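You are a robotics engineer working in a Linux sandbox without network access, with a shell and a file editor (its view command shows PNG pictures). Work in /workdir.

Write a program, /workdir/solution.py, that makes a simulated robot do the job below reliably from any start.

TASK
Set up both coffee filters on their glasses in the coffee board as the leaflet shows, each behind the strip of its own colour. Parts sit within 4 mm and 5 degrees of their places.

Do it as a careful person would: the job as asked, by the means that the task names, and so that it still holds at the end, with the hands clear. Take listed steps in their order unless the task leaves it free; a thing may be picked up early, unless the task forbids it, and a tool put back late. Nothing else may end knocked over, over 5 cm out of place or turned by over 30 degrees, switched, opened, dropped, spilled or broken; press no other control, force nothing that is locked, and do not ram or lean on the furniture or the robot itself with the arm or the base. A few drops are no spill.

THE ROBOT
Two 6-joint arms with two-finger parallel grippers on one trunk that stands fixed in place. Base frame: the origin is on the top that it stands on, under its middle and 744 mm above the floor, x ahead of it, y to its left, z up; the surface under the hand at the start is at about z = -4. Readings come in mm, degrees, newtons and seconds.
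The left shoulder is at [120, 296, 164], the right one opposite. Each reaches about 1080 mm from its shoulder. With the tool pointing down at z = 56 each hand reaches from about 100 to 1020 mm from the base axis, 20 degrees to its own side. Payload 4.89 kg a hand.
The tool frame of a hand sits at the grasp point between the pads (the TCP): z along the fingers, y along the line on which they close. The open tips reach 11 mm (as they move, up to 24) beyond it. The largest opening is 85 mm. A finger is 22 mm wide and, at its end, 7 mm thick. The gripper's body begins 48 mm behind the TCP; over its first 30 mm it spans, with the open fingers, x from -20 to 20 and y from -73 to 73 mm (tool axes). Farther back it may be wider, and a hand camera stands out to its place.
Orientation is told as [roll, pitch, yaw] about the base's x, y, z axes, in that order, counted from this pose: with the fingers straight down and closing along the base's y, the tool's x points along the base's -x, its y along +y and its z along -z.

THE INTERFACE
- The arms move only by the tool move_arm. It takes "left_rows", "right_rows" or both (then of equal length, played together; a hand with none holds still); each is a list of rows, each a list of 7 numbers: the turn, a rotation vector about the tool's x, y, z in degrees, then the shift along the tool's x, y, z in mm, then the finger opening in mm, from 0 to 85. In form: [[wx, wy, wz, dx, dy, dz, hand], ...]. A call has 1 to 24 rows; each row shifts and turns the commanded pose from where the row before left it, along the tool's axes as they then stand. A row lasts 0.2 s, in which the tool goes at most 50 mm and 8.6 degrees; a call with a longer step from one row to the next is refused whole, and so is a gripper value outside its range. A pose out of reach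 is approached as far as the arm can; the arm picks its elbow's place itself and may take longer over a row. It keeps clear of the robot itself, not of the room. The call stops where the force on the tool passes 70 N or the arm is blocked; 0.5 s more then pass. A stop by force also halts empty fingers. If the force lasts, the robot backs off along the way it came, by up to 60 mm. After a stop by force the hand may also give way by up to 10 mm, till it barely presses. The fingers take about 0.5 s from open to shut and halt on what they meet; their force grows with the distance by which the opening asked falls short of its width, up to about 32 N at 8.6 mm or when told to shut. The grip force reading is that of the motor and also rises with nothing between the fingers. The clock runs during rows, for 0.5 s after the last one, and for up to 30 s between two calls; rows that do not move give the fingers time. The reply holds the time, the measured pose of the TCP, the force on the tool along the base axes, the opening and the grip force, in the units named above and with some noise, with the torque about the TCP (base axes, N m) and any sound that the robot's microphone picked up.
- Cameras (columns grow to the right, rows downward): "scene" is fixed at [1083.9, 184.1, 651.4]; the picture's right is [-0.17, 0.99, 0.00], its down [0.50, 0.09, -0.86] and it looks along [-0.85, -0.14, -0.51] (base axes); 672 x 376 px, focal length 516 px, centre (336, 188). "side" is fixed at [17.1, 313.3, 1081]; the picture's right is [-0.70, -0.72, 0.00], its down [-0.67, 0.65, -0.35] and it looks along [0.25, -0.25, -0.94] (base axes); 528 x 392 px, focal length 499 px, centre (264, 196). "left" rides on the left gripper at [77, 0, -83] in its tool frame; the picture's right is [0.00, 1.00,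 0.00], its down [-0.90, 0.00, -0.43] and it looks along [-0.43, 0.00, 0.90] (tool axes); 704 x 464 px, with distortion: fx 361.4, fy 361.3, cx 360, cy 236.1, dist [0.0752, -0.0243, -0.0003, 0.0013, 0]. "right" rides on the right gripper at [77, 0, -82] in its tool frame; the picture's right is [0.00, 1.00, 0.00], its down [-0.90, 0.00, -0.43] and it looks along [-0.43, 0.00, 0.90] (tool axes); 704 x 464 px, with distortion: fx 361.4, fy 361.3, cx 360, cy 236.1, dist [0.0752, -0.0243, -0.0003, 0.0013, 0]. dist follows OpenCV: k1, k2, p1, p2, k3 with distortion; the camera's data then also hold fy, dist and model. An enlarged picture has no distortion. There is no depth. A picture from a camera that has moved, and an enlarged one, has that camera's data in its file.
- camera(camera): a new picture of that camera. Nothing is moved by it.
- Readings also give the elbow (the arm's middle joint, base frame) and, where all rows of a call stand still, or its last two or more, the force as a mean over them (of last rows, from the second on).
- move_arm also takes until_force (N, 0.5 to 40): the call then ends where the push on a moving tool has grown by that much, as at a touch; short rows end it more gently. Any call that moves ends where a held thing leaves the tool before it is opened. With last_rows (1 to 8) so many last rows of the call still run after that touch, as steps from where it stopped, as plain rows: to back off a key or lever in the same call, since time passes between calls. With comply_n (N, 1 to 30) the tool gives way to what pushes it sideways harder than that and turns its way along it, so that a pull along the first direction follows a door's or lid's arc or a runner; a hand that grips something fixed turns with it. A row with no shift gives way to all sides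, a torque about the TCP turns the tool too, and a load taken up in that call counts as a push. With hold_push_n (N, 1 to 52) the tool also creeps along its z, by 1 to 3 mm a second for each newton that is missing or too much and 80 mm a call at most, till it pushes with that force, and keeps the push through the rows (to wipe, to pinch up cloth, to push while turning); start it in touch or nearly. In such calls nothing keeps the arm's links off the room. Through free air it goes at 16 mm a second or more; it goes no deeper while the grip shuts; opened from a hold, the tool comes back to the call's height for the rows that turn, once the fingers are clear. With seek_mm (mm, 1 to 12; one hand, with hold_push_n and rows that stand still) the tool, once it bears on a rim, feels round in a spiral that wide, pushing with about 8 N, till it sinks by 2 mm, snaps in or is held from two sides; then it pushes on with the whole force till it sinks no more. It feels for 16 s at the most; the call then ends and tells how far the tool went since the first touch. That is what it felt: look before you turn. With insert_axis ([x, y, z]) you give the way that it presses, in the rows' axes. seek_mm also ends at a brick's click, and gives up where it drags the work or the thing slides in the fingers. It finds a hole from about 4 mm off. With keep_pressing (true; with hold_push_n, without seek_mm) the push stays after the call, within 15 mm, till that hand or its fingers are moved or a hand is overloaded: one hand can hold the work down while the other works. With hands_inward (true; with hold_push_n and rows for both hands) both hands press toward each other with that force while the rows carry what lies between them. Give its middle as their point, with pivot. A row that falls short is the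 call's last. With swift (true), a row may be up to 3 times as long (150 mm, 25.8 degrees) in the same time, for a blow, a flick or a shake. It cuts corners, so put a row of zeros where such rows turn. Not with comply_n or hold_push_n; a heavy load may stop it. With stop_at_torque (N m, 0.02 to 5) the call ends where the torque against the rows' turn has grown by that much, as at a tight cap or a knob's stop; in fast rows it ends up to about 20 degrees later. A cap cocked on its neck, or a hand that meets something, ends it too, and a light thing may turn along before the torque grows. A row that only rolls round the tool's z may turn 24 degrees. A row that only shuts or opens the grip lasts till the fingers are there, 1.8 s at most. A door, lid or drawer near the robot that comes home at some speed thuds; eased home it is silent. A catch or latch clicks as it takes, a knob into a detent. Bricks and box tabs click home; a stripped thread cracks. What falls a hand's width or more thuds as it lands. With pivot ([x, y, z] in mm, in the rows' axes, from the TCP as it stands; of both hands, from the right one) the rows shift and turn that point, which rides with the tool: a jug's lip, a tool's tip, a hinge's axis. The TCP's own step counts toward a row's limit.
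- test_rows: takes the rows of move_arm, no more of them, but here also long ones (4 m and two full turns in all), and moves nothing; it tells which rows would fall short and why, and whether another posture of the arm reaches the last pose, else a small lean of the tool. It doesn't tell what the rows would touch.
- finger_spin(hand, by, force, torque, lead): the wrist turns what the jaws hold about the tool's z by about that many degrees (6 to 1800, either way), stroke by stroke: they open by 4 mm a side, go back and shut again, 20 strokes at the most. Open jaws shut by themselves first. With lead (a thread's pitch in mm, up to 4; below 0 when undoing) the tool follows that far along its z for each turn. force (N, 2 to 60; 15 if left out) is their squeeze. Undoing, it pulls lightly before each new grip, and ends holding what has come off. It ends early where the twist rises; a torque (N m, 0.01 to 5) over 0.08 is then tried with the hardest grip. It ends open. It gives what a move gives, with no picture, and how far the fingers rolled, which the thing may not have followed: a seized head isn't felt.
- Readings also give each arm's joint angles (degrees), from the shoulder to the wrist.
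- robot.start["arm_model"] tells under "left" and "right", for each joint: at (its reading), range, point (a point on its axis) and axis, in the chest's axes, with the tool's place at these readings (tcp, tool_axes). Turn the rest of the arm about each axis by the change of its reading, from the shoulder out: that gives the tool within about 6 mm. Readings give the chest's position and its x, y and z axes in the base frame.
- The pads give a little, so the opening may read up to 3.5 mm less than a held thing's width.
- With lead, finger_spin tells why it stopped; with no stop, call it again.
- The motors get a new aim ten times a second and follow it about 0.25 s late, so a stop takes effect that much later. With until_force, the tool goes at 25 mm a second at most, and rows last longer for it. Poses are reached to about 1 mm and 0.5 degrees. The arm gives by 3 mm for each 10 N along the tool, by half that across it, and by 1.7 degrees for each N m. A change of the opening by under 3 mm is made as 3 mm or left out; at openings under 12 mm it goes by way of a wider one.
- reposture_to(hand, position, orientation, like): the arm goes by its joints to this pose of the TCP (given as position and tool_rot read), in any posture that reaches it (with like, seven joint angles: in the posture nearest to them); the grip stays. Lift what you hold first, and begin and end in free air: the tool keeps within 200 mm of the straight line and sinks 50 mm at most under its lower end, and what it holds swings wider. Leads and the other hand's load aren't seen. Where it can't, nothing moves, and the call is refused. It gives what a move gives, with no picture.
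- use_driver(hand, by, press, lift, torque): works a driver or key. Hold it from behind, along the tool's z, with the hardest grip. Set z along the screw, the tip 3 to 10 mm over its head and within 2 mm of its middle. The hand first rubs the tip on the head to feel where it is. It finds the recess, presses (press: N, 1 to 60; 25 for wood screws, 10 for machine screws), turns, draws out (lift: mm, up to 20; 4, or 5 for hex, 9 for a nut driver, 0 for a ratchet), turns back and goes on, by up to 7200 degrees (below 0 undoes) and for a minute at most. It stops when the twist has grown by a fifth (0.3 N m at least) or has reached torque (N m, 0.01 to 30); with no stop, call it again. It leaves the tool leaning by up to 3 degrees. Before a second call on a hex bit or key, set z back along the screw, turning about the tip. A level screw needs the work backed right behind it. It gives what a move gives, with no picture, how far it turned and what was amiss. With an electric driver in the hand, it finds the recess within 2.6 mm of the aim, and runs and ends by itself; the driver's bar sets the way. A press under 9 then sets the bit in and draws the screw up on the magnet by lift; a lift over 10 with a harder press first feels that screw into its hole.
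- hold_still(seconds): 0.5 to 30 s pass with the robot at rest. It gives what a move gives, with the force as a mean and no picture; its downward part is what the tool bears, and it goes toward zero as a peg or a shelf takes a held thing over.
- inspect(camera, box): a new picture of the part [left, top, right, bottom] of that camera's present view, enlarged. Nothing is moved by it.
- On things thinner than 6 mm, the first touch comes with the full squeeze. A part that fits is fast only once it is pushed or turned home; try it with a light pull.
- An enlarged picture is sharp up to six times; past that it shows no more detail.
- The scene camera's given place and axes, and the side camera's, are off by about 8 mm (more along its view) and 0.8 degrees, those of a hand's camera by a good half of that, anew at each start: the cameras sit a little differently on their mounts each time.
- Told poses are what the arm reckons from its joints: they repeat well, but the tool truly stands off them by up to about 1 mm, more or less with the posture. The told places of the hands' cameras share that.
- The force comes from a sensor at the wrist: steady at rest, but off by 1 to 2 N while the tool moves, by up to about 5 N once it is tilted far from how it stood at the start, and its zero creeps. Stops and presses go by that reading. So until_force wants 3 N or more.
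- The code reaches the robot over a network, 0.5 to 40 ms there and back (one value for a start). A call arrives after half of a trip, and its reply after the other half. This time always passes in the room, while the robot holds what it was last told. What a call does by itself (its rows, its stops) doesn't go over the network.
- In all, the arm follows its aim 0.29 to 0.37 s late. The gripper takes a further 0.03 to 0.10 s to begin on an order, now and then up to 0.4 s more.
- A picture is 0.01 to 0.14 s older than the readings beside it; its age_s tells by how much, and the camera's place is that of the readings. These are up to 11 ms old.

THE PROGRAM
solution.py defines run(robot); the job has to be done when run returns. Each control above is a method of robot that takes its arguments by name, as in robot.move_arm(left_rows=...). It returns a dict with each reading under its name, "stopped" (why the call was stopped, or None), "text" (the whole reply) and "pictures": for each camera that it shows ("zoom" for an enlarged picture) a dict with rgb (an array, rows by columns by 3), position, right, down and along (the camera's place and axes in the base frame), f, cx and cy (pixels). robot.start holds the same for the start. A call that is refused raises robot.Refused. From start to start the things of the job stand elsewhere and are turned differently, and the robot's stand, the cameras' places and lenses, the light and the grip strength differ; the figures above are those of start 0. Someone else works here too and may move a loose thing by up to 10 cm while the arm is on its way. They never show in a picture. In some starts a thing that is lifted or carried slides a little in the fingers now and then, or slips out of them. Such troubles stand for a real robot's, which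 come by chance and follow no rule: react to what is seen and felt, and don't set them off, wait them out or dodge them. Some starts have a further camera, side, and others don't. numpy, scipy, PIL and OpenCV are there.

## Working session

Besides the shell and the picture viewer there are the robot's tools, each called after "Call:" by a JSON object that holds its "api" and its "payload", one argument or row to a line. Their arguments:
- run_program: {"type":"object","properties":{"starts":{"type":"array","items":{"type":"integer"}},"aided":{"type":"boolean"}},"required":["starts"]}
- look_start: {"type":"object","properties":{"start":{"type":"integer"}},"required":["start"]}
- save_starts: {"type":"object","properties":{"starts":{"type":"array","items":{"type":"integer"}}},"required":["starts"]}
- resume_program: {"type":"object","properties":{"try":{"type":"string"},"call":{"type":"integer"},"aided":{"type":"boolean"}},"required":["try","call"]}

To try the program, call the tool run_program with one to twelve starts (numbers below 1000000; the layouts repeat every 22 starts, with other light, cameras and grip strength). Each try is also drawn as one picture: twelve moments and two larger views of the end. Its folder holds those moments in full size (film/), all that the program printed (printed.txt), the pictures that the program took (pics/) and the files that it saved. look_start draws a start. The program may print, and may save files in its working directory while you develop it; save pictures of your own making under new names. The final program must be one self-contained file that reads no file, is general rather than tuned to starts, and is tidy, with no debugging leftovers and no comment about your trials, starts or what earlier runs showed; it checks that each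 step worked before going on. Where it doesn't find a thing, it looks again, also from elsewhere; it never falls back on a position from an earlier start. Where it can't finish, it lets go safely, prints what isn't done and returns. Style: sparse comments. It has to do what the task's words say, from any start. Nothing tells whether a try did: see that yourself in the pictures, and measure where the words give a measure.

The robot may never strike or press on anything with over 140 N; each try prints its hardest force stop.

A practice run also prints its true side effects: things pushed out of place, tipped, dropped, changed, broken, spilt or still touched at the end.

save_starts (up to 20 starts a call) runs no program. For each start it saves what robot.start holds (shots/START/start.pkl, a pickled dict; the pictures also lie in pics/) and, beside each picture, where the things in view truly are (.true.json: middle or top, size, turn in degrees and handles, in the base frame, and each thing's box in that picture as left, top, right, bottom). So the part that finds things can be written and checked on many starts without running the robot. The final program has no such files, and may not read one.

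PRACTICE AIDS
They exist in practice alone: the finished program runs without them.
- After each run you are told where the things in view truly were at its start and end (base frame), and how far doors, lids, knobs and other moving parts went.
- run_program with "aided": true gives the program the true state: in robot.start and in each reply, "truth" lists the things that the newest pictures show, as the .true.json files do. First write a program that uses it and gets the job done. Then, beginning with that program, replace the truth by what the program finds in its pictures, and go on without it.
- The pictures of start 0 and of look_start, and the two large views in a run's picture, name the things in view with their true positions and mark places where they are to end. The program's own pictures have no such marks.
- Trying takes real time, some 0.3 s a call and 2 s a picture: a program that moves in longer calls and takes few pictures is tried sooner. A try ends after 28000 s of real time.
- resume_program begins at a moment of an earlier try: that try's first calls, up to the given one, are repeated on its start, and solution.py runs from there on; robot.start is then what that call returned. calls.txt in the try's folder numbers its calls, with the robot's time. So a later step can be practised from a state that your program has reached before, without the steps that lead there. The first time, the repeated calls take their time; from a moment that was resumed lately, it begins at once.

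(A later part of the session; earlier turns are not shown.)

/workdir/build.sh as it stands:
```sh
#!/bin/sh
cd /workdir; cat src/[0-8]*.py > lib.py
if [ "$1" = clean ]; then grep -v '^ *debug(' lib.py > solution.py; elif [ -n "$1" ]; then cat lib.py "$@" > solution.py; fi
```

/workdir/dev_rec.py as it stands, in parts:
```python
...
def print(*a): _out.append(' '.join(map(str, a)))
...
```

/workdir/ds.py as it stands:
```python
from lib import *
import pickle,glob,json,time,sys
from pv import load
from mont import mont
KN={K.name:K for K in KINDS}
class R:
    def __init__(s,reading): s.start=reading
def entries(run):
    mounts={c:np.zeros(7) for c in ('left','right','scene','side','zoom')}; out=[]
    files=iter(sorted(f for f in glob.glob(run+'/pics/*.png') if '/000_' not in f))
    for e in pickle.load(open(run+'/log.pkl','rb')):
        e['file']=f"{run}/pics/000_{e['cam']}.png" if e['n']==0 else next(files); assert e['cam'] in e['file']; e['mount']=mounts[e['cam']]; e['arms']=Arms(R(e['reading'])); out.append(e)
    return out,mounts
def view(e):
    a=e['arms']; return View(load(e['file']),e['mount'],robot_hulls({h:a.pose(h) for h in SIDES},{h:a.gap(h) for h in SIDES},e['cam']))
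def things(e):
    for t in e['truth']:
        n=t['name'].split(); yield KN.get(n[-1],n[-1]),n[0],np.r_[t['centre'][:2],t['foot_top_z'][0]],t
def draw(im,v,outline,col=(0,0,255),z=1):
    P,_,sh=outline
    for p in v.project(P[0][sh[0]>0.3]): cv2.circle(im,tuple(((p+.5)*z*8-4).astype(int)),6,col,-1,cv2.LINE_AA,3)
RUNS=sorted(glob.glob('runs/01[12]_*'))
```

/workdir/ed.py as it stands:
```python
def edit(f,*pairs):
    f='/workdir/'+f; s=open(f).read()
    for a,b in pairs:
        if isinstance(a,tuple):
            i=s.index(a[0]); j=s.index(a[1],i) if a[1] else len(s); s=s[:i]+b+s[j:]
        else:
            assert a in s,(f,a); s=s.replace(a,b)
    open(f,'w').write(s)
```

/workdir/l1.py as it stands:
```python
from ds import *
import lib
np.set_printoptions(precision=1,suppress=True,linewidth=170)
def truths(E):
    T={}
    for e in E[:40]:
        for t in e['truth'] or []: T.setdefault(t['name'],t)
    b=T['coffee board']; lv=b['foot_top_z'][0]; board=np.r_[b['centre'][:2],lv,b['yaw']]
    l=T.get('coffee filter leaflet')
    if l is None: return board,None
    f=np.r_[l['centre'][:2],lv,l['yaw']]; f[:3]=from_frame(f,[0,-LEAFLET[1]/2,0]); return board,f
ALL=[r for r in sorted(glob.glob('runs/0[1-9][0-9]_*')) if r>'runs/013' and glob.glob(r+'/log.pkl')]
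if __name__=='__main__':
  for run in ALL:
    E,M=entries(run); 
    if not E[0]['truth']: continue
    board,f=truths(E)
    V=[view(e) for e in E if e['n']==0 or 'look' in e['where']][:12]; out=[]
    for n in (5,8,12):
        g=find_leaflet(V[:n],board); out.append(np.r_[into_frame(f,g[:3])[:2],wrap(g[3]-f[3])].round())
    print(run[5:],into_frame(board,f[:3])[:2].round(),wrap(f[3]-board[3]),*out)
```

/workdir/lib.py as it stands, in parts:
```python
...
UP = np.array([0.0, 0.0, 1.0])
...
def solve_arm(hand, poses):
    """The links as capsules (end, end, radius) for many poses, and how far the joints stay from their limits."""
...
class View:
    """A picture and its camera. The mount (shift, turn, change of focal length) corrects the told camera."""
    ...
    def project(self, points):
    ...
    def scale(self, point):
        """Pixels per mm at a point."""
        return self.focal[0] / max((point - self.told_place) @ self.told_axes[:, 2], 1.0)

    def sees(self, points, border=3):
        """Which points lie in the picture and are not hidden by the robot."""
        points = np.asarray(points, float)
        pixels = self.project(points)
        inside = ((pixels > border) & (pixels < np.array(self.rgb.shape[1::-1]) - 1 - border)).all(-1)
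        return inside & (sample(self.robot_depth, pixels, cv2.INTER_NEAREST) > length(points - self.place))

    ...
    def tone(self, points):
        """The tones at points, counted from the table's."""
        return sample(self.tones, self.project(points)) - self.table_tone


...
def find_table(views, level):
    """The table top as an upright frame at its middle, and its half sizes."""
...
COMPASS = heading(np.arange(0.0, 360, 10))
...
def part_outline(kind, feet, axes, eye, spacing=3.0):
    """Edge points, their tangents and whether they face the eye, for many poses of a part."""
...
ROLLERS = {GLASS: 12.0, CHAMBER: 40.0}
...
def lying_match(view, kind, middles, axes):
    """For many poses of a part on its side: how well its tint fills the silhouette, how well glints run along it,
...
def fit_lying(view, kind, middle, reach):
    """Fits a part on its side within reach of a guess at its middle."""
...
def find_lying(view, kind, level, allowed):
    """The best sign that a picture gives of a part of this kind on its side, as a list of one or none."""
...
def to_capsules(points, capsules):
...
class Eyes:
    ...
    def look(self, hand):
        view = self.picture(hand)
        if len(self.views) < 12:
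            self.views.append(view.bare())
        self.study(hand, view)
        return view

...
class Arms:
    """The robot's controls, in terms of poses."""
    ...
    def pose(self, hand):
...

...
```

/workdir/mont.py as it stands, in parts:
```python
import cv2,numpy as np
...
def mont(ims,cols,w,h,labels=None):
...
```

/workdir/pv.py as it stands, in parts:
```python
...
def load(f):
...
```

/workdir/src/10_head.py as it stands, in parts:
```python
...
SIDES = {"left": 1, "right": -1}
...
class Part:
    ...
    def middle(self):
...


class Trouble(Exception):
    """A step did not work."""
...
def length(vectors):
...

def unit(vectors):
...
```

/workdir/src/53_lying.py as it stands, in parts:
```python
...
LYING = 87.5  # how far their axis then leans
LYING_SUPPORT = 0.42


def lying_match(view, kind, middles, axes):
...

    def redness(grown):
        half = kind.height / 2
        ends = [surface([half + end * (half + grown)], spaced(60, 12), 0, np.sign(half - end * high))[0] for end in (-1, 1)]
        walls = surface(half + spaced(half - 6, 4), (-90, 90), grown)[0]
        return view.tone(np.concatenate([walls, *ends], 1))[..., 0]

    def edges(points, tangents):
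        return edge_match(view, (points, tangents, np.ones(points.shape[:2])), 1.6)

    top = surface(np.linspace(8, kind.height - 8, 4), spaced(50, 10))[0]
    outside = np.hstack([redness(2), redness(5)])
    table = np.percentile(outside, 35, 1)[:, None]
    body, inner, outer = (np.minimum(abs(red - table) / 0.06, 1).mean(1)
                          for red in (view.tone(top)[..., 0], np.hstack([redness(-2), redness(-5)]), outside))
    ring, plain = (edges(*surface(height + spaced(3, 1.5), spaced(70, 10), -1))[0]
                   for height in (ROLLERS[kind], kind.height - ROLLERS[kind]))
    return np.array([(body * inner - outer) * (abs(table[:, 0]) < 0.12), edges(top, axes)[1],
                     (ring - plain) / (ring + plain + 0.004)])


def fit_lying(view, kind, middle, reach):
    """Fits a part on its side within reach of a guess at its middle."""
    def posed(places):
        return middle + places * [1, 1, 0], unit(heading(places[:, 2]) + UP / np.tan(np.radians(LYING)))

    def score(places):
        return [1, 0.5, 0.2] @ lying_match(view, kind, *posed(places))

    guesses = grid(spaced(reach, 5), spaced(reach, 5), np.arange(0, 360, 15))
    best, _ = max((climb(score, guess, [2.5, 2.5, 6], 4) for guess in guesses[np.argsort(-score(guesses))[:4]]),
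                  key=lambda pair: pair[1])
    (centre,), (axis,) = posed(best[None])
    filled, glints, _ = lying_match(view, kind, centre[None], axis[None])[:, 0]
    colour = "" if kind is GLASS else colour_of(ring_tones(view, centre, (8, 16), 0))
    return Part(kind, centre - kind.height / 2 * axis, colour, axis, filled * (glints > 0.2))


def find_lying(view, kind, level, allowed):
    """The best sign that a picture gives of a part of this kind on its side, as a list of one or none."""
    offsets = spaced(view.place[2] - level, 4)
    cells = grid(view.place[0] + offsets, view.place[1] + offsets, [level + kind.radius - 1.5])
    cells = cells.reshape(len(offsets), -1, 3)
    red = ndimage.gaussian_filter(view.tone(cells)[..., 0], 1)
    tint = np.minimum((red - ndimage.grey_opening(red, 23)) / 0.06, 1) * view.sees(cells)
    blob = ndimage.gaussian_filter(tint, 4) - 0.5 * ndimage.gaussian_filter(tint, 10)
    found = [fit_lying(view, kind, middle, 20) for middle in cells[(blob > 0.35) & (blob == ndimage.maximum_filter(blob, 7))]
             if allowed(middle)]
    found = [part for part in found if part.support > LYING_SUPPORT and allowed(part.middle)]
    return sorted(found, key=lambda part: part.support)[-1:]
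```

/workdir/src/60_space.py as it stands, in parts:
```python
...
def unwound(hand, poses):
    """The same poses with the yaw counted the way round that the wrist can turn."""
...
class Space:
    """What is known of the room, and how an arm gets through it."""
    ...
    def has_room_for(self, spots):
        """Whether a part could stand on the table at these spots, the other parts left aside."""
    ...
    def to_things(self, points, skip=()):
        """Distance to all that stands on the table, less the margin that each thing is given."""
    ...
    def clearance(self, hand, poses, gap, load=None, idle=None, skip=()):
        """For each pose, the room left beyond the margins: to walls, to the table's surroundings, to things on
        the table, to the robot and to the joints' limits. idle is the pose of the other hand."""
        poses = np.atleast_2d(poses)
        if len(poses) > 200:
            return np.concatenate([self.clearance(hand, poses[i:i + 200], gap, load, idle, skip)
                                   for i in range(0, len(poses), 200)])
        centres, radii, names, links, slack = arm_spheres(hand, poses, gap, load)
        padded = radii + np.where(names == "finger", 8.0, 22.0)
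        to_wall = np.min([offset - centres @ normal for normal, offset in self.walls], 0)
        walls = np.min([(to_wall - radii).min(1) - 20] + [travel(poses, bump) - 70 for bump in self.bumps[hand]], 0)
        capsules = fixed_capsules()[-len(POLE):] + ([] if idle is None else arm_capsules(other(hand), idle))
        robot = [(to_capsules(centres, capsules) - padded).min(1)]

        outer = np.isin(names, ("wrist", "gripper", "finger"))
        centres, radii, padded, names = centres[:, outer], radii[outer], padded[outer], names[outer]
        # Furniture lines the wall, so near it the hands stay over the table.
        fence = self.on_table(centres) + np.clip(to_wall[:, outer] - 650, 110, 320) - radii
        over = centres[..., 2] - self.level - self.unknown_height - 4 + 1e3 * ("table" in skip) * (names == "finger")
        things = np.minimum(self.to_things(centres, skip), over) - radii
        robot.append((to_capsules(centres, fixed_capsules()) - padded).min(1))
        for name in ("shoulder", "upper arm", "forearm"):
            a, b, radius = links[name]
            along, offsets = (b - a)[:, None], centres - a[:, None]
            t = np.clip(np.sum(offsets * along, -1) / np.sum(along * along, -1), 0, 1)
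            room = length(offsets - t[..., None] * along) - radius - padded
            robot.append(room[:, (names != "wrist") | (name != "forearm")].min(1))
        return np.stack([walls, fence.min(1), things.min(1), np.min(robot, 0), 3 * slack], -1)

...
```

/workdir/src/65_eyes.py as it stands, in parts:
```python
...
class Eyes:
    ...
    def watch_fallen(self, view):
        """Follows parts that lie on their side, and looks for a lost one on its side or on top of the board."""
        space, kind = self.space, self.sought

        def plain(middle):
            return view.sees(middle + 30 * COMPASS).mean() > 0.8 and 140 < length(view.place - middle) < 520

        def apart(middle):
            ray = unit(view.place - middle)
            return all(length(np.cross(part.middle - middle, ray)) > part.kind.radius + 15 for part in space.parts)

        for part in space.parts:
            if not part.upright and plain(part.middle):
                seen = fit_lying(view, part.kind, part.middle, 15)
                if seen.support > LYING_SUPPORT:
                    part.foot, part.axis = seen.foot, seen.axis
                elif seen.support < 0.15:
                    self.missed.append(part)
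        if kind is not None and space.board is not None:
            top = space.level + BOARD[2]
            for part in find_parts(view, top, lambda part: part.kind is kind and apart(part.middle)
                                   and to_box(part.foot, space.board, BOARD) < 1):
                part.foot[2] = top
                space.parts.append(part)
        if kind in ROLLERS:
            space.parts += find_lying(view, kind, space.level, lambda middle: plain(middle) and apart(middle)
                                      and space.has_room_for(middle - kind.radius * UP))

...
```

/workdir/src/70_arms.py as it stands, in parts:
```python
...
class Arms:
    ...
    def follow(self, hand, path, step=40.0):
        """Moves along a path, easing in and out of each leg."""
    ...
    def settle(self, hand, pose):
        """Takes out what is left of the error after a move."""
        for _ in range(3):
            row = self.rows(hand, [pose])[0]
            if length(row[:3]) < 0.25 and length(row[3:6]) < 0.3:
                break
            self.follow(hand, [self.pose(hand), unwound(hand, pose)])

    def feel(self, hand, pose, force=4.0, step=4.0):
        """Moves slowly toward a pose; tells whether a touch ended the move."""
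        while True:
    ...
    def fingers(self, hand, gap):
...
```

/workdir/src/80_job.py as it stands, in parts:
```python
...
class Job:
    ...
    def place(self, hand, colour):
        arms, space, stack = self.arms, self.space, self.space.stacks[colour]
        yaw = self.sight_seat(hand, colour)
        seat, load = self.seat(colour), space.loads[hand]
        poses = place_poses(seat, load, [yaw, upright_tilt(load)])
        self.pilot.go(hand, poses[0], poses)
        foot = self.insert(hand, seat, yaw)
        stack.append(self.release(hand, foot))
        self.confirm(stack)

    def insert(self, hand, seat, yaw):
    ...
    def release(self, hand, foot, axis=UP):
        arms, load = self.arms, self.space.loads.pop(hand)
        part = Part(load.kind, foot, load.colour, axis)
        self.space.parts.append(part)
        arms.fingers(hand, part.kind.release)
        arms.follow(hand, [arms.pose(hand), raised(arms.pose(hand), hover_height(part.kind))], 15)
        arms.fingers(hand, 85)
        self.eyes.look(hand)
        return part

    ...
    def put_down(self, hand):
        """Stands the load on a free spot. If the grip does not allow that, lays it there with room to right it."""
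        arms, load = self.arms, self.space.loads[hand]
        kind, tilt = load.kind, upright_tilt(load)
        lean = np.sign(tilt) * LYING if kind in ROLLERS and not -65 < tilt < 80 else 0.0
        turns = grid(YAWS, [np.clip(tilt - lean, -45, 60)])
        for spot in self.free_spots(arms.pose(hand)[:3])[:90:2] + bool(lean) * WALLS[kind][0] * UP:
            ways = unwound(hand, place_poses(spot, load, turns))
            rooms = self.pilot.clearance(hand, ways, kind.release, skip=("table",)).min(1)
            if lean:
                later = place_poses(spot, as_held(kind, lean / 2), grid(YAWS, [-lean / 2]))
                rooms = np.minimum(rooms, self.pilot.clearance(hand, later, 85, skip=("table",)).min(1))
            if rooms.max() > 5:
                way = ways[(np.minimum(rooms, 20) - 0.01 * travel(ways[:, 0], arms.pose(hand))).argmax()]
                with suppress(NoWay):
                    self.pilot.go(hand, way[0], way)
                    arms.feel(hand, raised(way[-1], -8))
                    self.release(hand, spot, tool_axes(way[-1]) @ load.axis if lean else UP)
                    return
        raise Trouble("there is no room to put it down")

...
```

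```bash
cd /workdir && cp lib.py solution.py && cat >> solution.py <<'E'

def run(robot):
    a = Arms(robot); L, _ = solve_arm('left', a.pose('left')[None]); ims = []
    for cam in ('scene', 'side'):
        try: p = robot.camera(camera=cam)['pictures'][cam]
        except robot.Refused: continue
        v = View(p, np.zeros(7), []); c = L['forearm'][1][0] - 40 * UP; u = v.project(c); r = 190 * v.scale(c)
        h, w = v.rgb.shape[:2]
        try: z = robot.inspect(camera=cam, box=[int(max(0, u[0] - r)), int(max(0, u[1] - r)), int(min(w, u[0] + r)), int(min(h, u[1] + r))])['pictures']['zoom']
        except robot.Refused: continue
        ims.append(cv2.resize(np.asarray(z['rgb'], np.uint8)[:, :, ::-1], (600, 600)))
    cv2.imwrite('z.png', np.hstack(ims))
E
```

```text
(no output)
```

Call:
{"api": "resume_program", "payload": {
  "try": "017_start88",
  "call": 56,
  "aided": true
}}

```text
start 88: the program ran to its end; ended at 95 s after 4 calls; force stops 0; side effects: phin glass is still touched; picture: runs/018_start88/film.png
truly, at the start (base frame, mm): coffee glass middle [368.0, 145.0, 33.0], turned -76.0 degrees; silver filter plate middle [242.0, -385.0, 6.0], turned -151.0 degrees; silver filter chamber middle [356.0, 295.0, 23.0], turned 79.0 degrees; silver filter press middle [138.0, -85.0, 12.0], turned -169.0 degrees; silver filter lid middle [220.0, 442.0, 9.0], turned 133.0 degrees; coffee glass middle [383.0, -256.0, 33.0], turned -69.0 degrees; gold filter plate middle [211.0, 178.0, 6.0], turned -83.0 degrees; gold filter chamber middle [483.0, -300.0, 23.0], turned 77.0 degrees; gold filter press middle [102.0, 179.0, 12.0], turned 83.0 degrees; gold filter lid middle [224.0, -287.0, 9.0], turned 101.0 degrees; coffee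 filter leaflet middle [587.0, 64.0, 128.0], turned -98.0 degrees; coffee board middle [292.0, -54.0, 7.0], turned -84.0 degrees
truly, at the end (base frame, mm): coffee glass middle [433.0, -26.0, 38.0], turned -177.0 degrees; silver filter plate middle [242.0, -385.0, 6.0], turned -151.0 degrees; silver filter chamber middle [356.0, 295.0, 23.0], turned 79.0 degrees; silver filter press middle [138.0, -85.0, 12.0], turned -169.0 degrees; silver filter lid middle [220.0, 442.0, 9.0], turned 133.0 degrees; coffee glass middle [383.0, -256.0, 33.0], turned -69.0 degrees; gold filter plate middle [211.0, 178.0, 6.0], turned -83.0 degrees; gold filter chamber middle [483.0, -300.0, 23.0], turned 77.0 degrees; gold filter press middle [102.0, 179.0, 12.0], turned 83.0 degrees; gold filter lid middle [224.0, -287.0, 9.0], turned 101.0 degrees; coffee board middle [292.0, -54.0, 7.0], turned -84.0 degrees; coffee filter leaflet middle [587.0, 64.0, 128.0], turned -98.0 degrees
```

View /workdir/runs/018_start88/z.png

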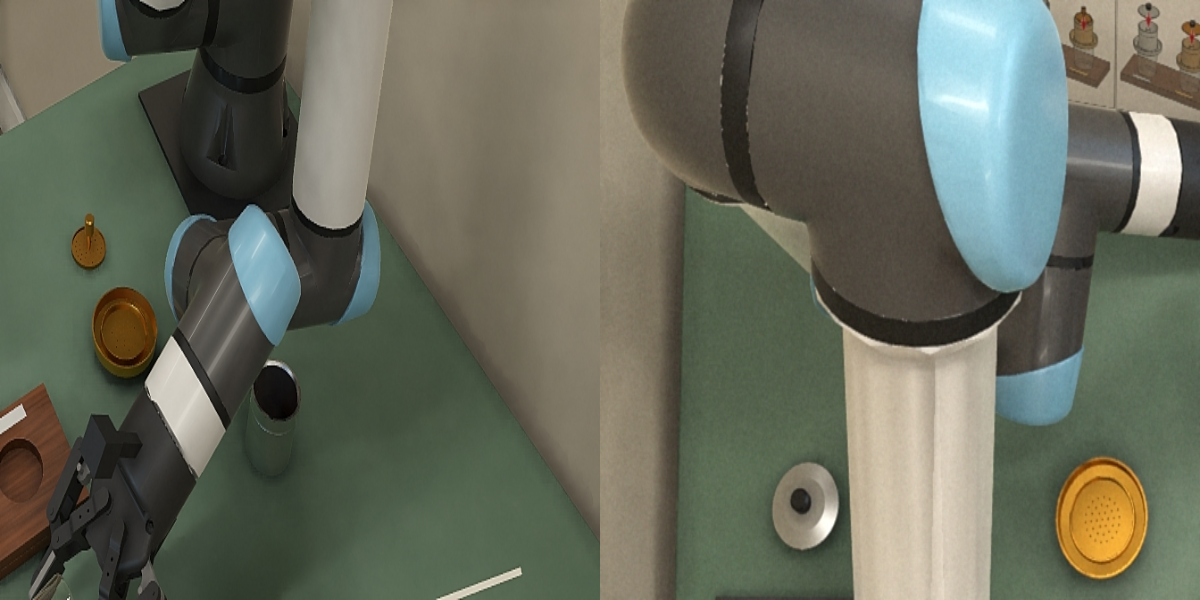

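```bash
cd /workdir && export OMP_NUM_THREADS=1 && cat > a1.py <<'E'
from ds import *
out=[]
for run in sorted(glob.glob('runs/01[3-7]*')):
    if not glob.glob(run+'/replies.pkl'): continue
    T={}; RR=pickle.load(open(run+'/replies.pkl','rb'))
    for n,(nm,k,o) in enumerate(RR):
        for t in o.get('truth') or []:
            if 'glass' not in t['name']: T[t['name']]=t
        if nm=='move_arm':
            h=list(k)[0][:-5]; a=Arms(R(o)); p=a.pose(h); L,_=solve_arm(h,p[None]); w=L['wrist 1']
            if w[0][0,2]<190:
                d=min((round(float(to_capsules(np.r_[t['centre'][:2],t['foot_top_z'][1]]+t['size'][0]/2*COMPASS,[(w[0][0],w[1][0],0)]).min())),t['name']) for t in T.values() if t['size'][0]<90)
                out.append((round(w[0][0,2]),run[5:],n,h,d,'leant' in o['text'],round(o[h+'_joint angles'][1]+o[h+'_joint angles'][3])))
last=[]
for o in sorted(out):
    if not any(o[1]==l[1] and abs(o[2]-l[2])<8 for l in last): print(o); last.append(o)
RR=pickle.load(open('runs/017_start88/replies.pkl','rb'))
print([l for l in RR[56][2]['text'].split('\n') if not l.startswith(('right','chest'))])
E
python a1.py | head -20
```

```text
(84, '017_start104', 586, 'left', (110, 'silver filter plate'), False, 172)
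(87, '017_start88', 285, 'left', (85, 'silver filter lid'), False, 191)
(120, '017_start99', 247, 'left', (82, 'gold filter chamber'), False, 169)
(125, '017_start105', 47, 'left', (78, 'silver filter chamber'), False, 170)
(126, '017_start88', 56, 'left', (75, 'silver filter chamber'), True, 174)
(132, '017_start88', 346, 'left', (131, 'silver filter lid'), False, 179)
(135, '017_start104', 442, 'left', (130, 'gold filter plate'), False, 140)
(149, '017_start107', 266, 'right', (56, 'silver filter plate'), False, 158)
(157, '017_start99', 345, 'left', (70, 'silver filter plate'), False, 146)
(181, '017_start107', 322, 'left', (161, 'silver filter lid'), False, 174)
(182, '017_start107', 152, 'right', (135, 'silver filter chamber'), False, 149)
(183, '017_start99', 387, 'left', (93, 'silver filter plate'), False, 142)
['time: 95.1', 'left_position: [426.9, 3.6, 45.0]', 'left_tool_rot: [-1.3, 56.9, 99.3]', 'left_wrist_force: [-0.1, -0.2, -0.7]', 'left_ft_torque: [0.12, 0.05, 0.0]', 'left_finger_gap: 57.6', 'left_finger_force: 36.2', 'left_joint angles: [13.6, 34.8, 0.0, 138.8, 206.2, 40.3, 129.1]', 'left_elbow: [294.0, 356.0, 513.0]', "left joints allow a turn about the tool's z of: [300.0, -40.0]", 'the left forearm leant on something, up to 77 N', 'hardest press of base, trunk or arm so far: 75 N', 'stops so far: 1', 'stopped in row 12 (left hand): the arm was blocked (forearm on something outside); the commanded pose is now the measured one']
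```

```bash
cd /workdir && export OMP_NUM_THREADS=1 && cat > f3.py <<'E'
from ds import *
def cases(pat='runs/017*'):
    for run in sorted(glob.glob(pat)):
        E,M=entries(run)
        for e in E:
            if e['cam'] in SIDES and 'look' in e['where']:
                for k,c,f,t in things(e):
                    if k in ROLLERS and 80<t['tilt']<95 and t['centre'][2]<32:
                        v=view(e); m=np.array(t['centre'])
                        if view.__call__ and v.sees(m + 30 * COMPASS).mean() > 0.8 and 140 < length(v.place - m) < 520 and unit(v.place-m)[2]>.7: yield run,e,v,k,t
if __name__=='__main__':
  ims=[];lab=[];N=0
  for run,e,v,k,t in cases():
        c=np.array(t['centre']); p=fit_lying(v,k,c,15); F=find_lying(v,k,c[2]-k.radius+1.5,lambda m:length(m-c)<45); N+=1
        if p.support>0.45 and F and F[0].axis@p.axis>.9: continue
        im=cv2.resize(v.rgb[:,:,::-1],None,fx=2,fy=2); draw(im,v,part_outline(k,p.foot,p.axis,v.place),z=2)
        r=int(v.scale(c)*140); ims.append(cv2.getRectSubPix(im,(2*r,2*r),tuple(2*v.project(c)))); lab.append(f"{run[-2:]} {'P' if 'pick' in e['where'] else ''}{(lying_match(v,k,p.middle[None],p.axis[None])[:,0]*100).astype(int)} {len(F)}")
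  print(N,len(ims)); cv2.imwrite('v/a.png',mont(ims[:24],8,210,210,lab))
E
python f3.py
```

```text
48 17
```

View /workdir/v/a.png

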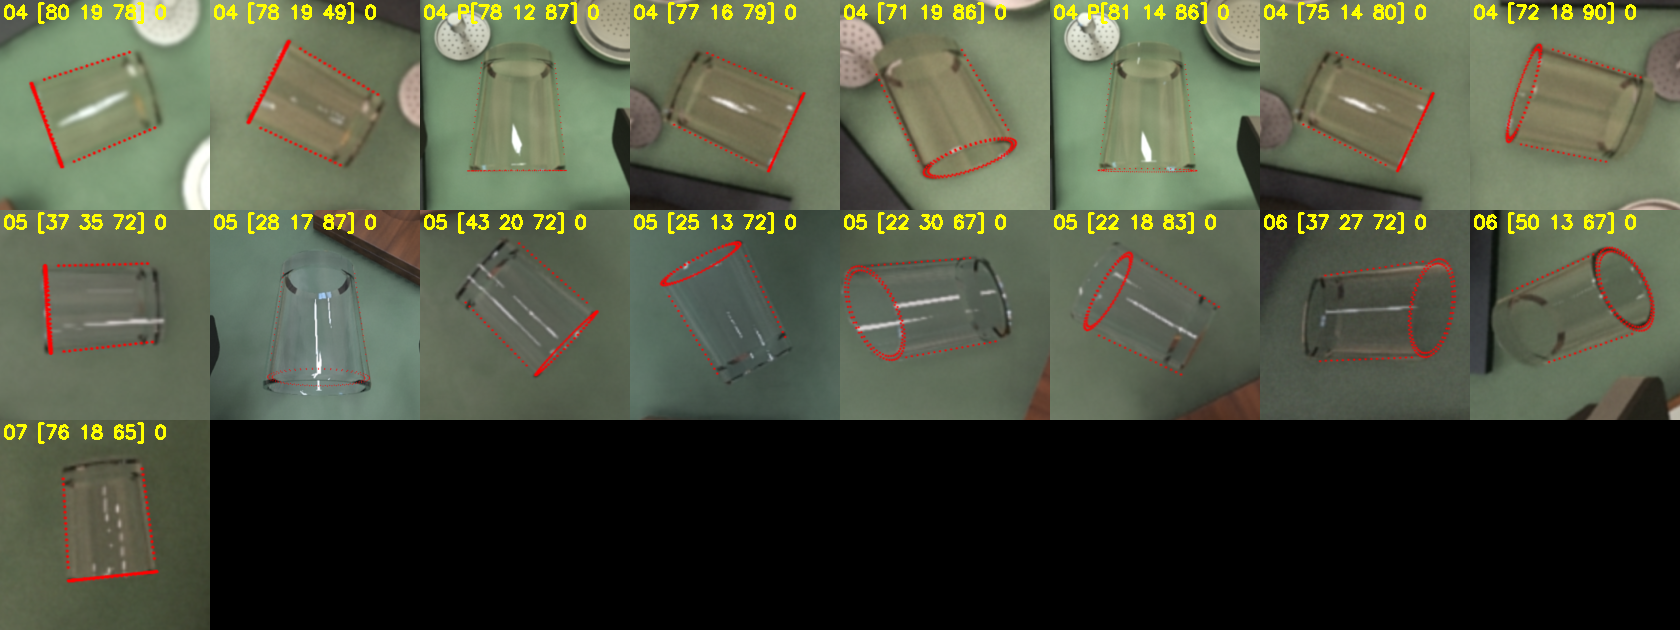

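```bash
cd /workdir && export OMP_NUM_THREADS=1 && python - <<'E'
from ed import edit
edit('src/53_lying.py',("def redness(grown)","def border(grown)"),("[walls, *ends], 1))[..., 0]","[walls, *ends], 1))"),
(("    outside = np.hstack","    ring, plain"),'''    inside, outside = (np.hstack([border(2 * way), border(5 * way)]) for way in (-1, 1))
    table = np.median(outside, 1)
    body, inner, outer = (np.clip(length((tones - table[:, None])[..., :2]) / 0.05 - 0.3, 0, 1).mean(1)
                          for tones in (view.tone(top), inside, outside))
'''),("(abs(table[:, 0]) < 0.12)","(length(table[:, :2]) < 0.18)"),("glints > 0.2","glints > 0.08"),
(("    red = ndimage","    blob ="),'''    hues = ndimage.gaussian_filter(view.tone(cells)[..., :2], (1, 1, 0))
    tint = np.minimum(length(hues - ndimage.grey_opening(hues, (23, 23, 1))) / 0.06, 1) * view.sees(cells)
'''))
edit('src/60_space.py',("np.minimum(self.to_things(centres, skip), over) - radii","np.minimum(self.to_things(centres, skip), over) - radii - 28 * (names == \"wrist\")"))
edit('src/70_arms.py',('''            self.follow(hand, [self.pose(hand), unwound(hand, pose)])
''','''            self.follow(hand, [self.pose(hand), unwound(hand, pose)])
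        if length((self.pose(hand) - pose)[:3]) > 2:
            raise Trouble(f"the {hand} arm falls short")
'''))
edit('src/80_job.py',('''        stack.append(self.release(hand, foot))
''','''        stack.append(self.release(hand, foot))
        self.eyes.look(hand)
'''),('''        arms.fingers(hand, 85)
        self.eyes.look(hand)
''','''        arms.fingers(hand, 85)
'''),('''if lean else UP)
''','''if lean else UP)
                    self.eyes.look(hand)
'''))
E
./build.sh; python f3.py; cat > f4.py <<'E'
from l1 import *
from multiprocessing import Pool
def one(run):
    E,M=entries(run); sp=Space(); sp.board,sp.leaflet=truths(E); sp.level=sp.board[2]; sp.table,sp.table_half=find_table([view(e) for e in E if e['n']==0],0.); out=[]; tt=[]
    for e in [e for e in E if e['cam'] in SIDES and ('look_further' in e['where'] or 'fallen' in e['tag'] and 'look' in e['where'])][:30]:
        v=view(e); T=[(k,t) for k,c,f,t in things(e) if isinstance(k,Kind)]
        def allowed(m):
            ray=unit(v.place-m)
            return v.sees(m+30*COMPASS).mean()>.8 and 140<length(v.place-m)<520 and sp.has_room_for(m-28*UP) and all(length(np.cross(t['centre']-m,ray))>k.radius+15 for k,t in T if not t['tilt'])
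        for K in ROLLERS:
            t0=time.time(); F=find_lying(v,K,sp.level,allowed); tt.append(time.time()-t0)
            for p in F:
                near=[k.name for k,t in T if t['tilt'] and length(t['centre']-p.middle)<30]
                out.append((K.name,near[0] if near else 'none',round(float(p.support),2)))
    return out,np.mean(tt)
res=Pool(2).map(one,sorted(glob.glob('runs/01[47]*')),1); A=sum([r[0] for r in res],[]); print([round(float(r[1]),2) for r in res])
for key in sorted({a[:2] for a in A}): s=sorted(a[2] for a in A if a[:2]==key); print(key,len(s),s[:4],s[-3:])
E
python f4.py
```

```text
48 2
[0.55, 0.45, 0.41, 0.67, 0.66, 0.27, 0.21, 0.3, 0.18, 0.15, 0.17]
('chamber', 'chamber') 27 [0.66, 0.67, 0.7, 0.71] [0.92, 0.95, 0.98]
('chamber', 'glass') 27 [0.46, 0.47, 0.47, 0.52] [0.68, 0.68, 0.69]
('chamber', 'lid') 1 [0.42] [0.42]
('chamber', 'none') 1 [0.46] [0.46]
('glass', 'chamber') 11 [0.42, 0.45, 0.46, 0.46] [0.54, 0.56, 0.59]
('glass', 'glass') 32 [0.43, 0.56, 0.63, 0.7] [0.94, 0.95, 0.96]
```

View /workdir/v/a.png

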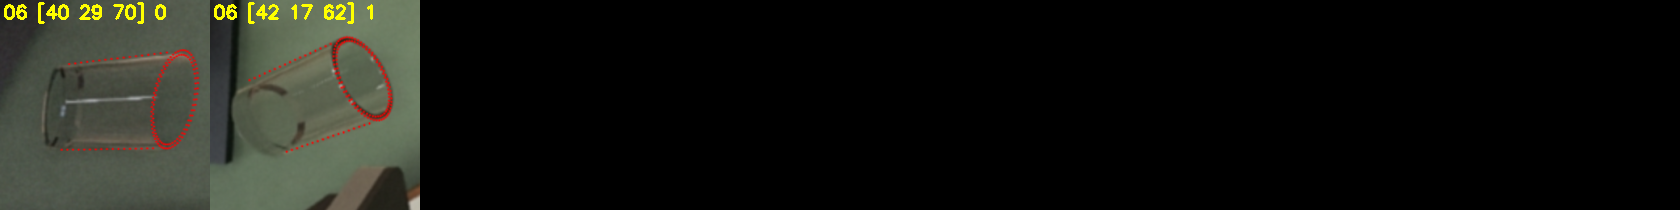

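```bash
cd /workdir && export OMP_NUM_THREADS=1 && sed -e "s/for k,t in T if not t\['tilt'\])/for k,t in T if k not in ROLLERS or t['tilt'])/; s/if t\['tilt'\] and length/if length/; s/runs\/01\[47\]\*/runs\/017*/; s/\[:30\]/[:14]/" f4.py > a1.py && python a1.py; python - <<'E'
from ed import edit
edit('src/53_lying.py',("LYING_SUPPORT = 0.42\n",""),("> LYING_SUPPORT","> 0.5"))
edit('src/65_eyes.py',("> LYING_SUPPORT","> 0.4"),("< 0.15:","< 0.25:"))
E
./build.sh dev_rec.py dev_fall.py
```

```text
[0.11, 0.08, 0.07, 0.19, 0.05, 0.12]
('chamber', 'chamber') 3 [0.44, 0.51, 0.53] [0.44, 0.51, 0.53]
```

```bash
cd /workdir && ls && wc -l src/*.py && cat build.sh && cat o.sh && cat dev_rec.py && cat dev_fall.py
```

```text
a1.py
an3.py
an4.py
build.sh
c1.py
c2.py
c3.py
c4.py
d1.pkl
d1.py
d2.py
d3.pkl
d3.py
dev_drop.py
dev_dropx.py
dev_fall.py
dev_rec.py
dev_truth.py
ds.py
e1.py
e2.py
e3.py
e4.py
ed.py
f1.py
f2.py
f3.py
f4.py
h1.py
h2.py
kin0.py
l1.py
l2.py
lay.py
layouts.json
lib.py
mont.py
mv.py
o.sh
pics
pv.py
r1.py
r2.py
res3.pkl
rp.py
runs
s1.py
s2.py
shots
show.py
solution.py
src
start0
t0.py
t1.py
t2.py
t3.py
tr.py
v
xlib.py
  123 src/10_head.py
  103 src/20_body.py
  137 src/30_view.py
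  113 src/40_room.py
  134 src/50_outline.py
   81 src/52_detect.py
   69 src/53_lying.py
   55 src/54_imprint.py
   57 src/56_survey.py
  235 src/60_space.py
  171 src/65_eyes.py
   96 src/70_arms.py
   75 src/75_grasp.py
   66 src/78_pilot.py
  358 src/80_job.py
 1873 total
#!/bin/sh
cd /workdir; cat src/[0-8]*.py > lib.py
if [ "$1" = clean ]; then grep -v '^ *debug(' lib.py > solution.py; elif [ -n "$1" ]; then cat lib.py "$@" > solution.py; fi
for r in runs/$1*; do echo "== $r"; grep -v "^  insert\| call [0-9]* t \|\['hardest" $r/out.txt | cut -c1-${2:-150} | uniq -c | cut -c6- | head -${3:-24}; done


import pickle, time, traceback
_out = []
def print(*a): _out.append(' '.join(map(str, a)))
debug = print
def light(o): return {k: (list(v) if k == 'pictures' else v) for k, v in o.items()}
class Rec:
    def __init__(s, robot):
        s.r = robot; s.start = robot.start; s.Refused = robot.Refused; s.log = []; s.last = robot.start; s.n = 0; s.replies = [('start', {}, light(robot.start))]
        s.truth = robot.start.get('truth'); s.tag = ''; s.keep('start', robot.start)
    def keep(s, name, o):
        for c, p in (o.get('pictures') or {}).items():
            s.log.append(dict(n=s.n, cam=c, tag=s.tag, where=[f.name for f in traceback.extract_stack()[-7:-2]], truth=o.get('truth'),
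                              reading={k: v for k, v in s.last.items() if k.startswith(('left', 'right', 'time'))}))
    def __getattr__(s, name):
        def call(**kw):
            s.n += 1
            o = getattr(s.r, name)(**kw)
            s.replies.append((name, kw, light(o)))
            if 'left_position' in o and name != 'test_rows': s.last = o
            if o.get('pictures'): s.truth = o.get('truth'); s.keep(name, o)
            odd = [l for l in o['text'].split('\n') if not l.startswith(('left_', 'right_', 'time', 'chest', 'head', 'hardest', 'stops so')) and 'joints allow' not in l and 'mean force' not in l]
            if name == 'move_arm' and odd and ('until_force' not in kw or 'leant' in o['text'] or 'reach' in o['text']) or name == 'test_rows' and 'short' in o['text']: print('  #', s.n, name, str(odd)[:130])
            return o
        return call
def _trace(name):
    f = getattr(Job, name)
    def g(self, *a):
        if name == 'pick' and not self.space.stands(a[0]): debug('  pick', a[0].middle.round(), a[0].axis.round(2), round(a[0].support, 2), [(h, p[-1, 3:].round().tolist()) for h, _, p in a[1][:1]], self.arms.robot.n)
        if name == 'put_down': debug('  put_down', round(upright_tilt(self.space.loads[a[0]])), self.arms.robot.n)
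        return f(self, *a)
    setattr(Job, name, g)
_trace('pick'); _trace('put_down')
plain_run = run
def run(robot):
    r = Rec(robot); t = time.time(); c = time.process_time()
    old = Job.set_up
    def set_up(self, kind, colour):
        r.tag = f'{colour} {kind.name}'; print(r.tag, 'call', r.n, 't', r.last['time']); old(self, kind, colour)
    Job.set_up = set_up
    try: plain_run(r)
    except Exception: print(traceback.format_exc())
    finally:
        Job.set_up = old
        pickle.dump(r.replies, open('replies.pkl', 'wb')); pickle.dump(r.log, open('log.pkl', 'wb')); print('real', round(time.time() - t), 'cpu', round(time.process_time() - c))
        open('out.txt', 'w').write('\n'.join(_out) + '\n'); _out.clear()


# lays glass/chamber on its side at a random spot (as after a fall), then forgets it
_fetch = Job.fetch
FALL = dict(done=set(), rng=None)
def fetch(self, kind, colour):
    sp = self.space; rng = FALL['rng'] = FALL['rng'] or np.random.default_rng(int(abs(sp.board[0]) * 1000))
    if kind in ROLLERS and (kind, colour) not in FALL['done']:
        global UPRIGHT_TILTS
        keep, UPRIGHT_TILTS = UPRIGHT_TILTS, (-30, -40)
        try: part = self.find(kind, colour); ways = self.grasps(part)
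        finally: UPRIGHT_TILTS = keep
        FALL['done'].add((kind, colour))
        if ways:
            hand = self.pick(part, ways); load = sp.loads[hand]
            for _ in range(200):
                spot = sp.board[:3] + rng.normal(0, 150, 3) * [1, 1, 0] + 27 * UP
                if sp.on_table(spot) < 120: continue
                W = unwound(hand, place_poses(spot, load, grid(YAWS, [upright_tilt(load) + 87])))
                W = W[self.pilot.clearance(hand, W, 85, skip=('table',)).min(1) > 4]
                if len(W):
                    with suppress(NoWay):
                        w = W[rng.integers(len(W))]; self.pilot.go(hand, w[0], w); self.arms.feel(hand, raised(w[-1], -8)); self.arms.fingers(hand, 85)
                        self.arms.follow(hand, [self.arms.pose(hand), raised(w[-1], 110)], 15); del sp.loads[hand]
                        self.last_seen, sp.unknown_height = spot + rng.normal(0, 60, 3) * [1, 1, 0], 90.0
                        debug('  LAID', spot.round(), w[-1, 3:]); self.tried = []; break
    _fetch(self, kind, colour)
Job.fetch = fetch
```

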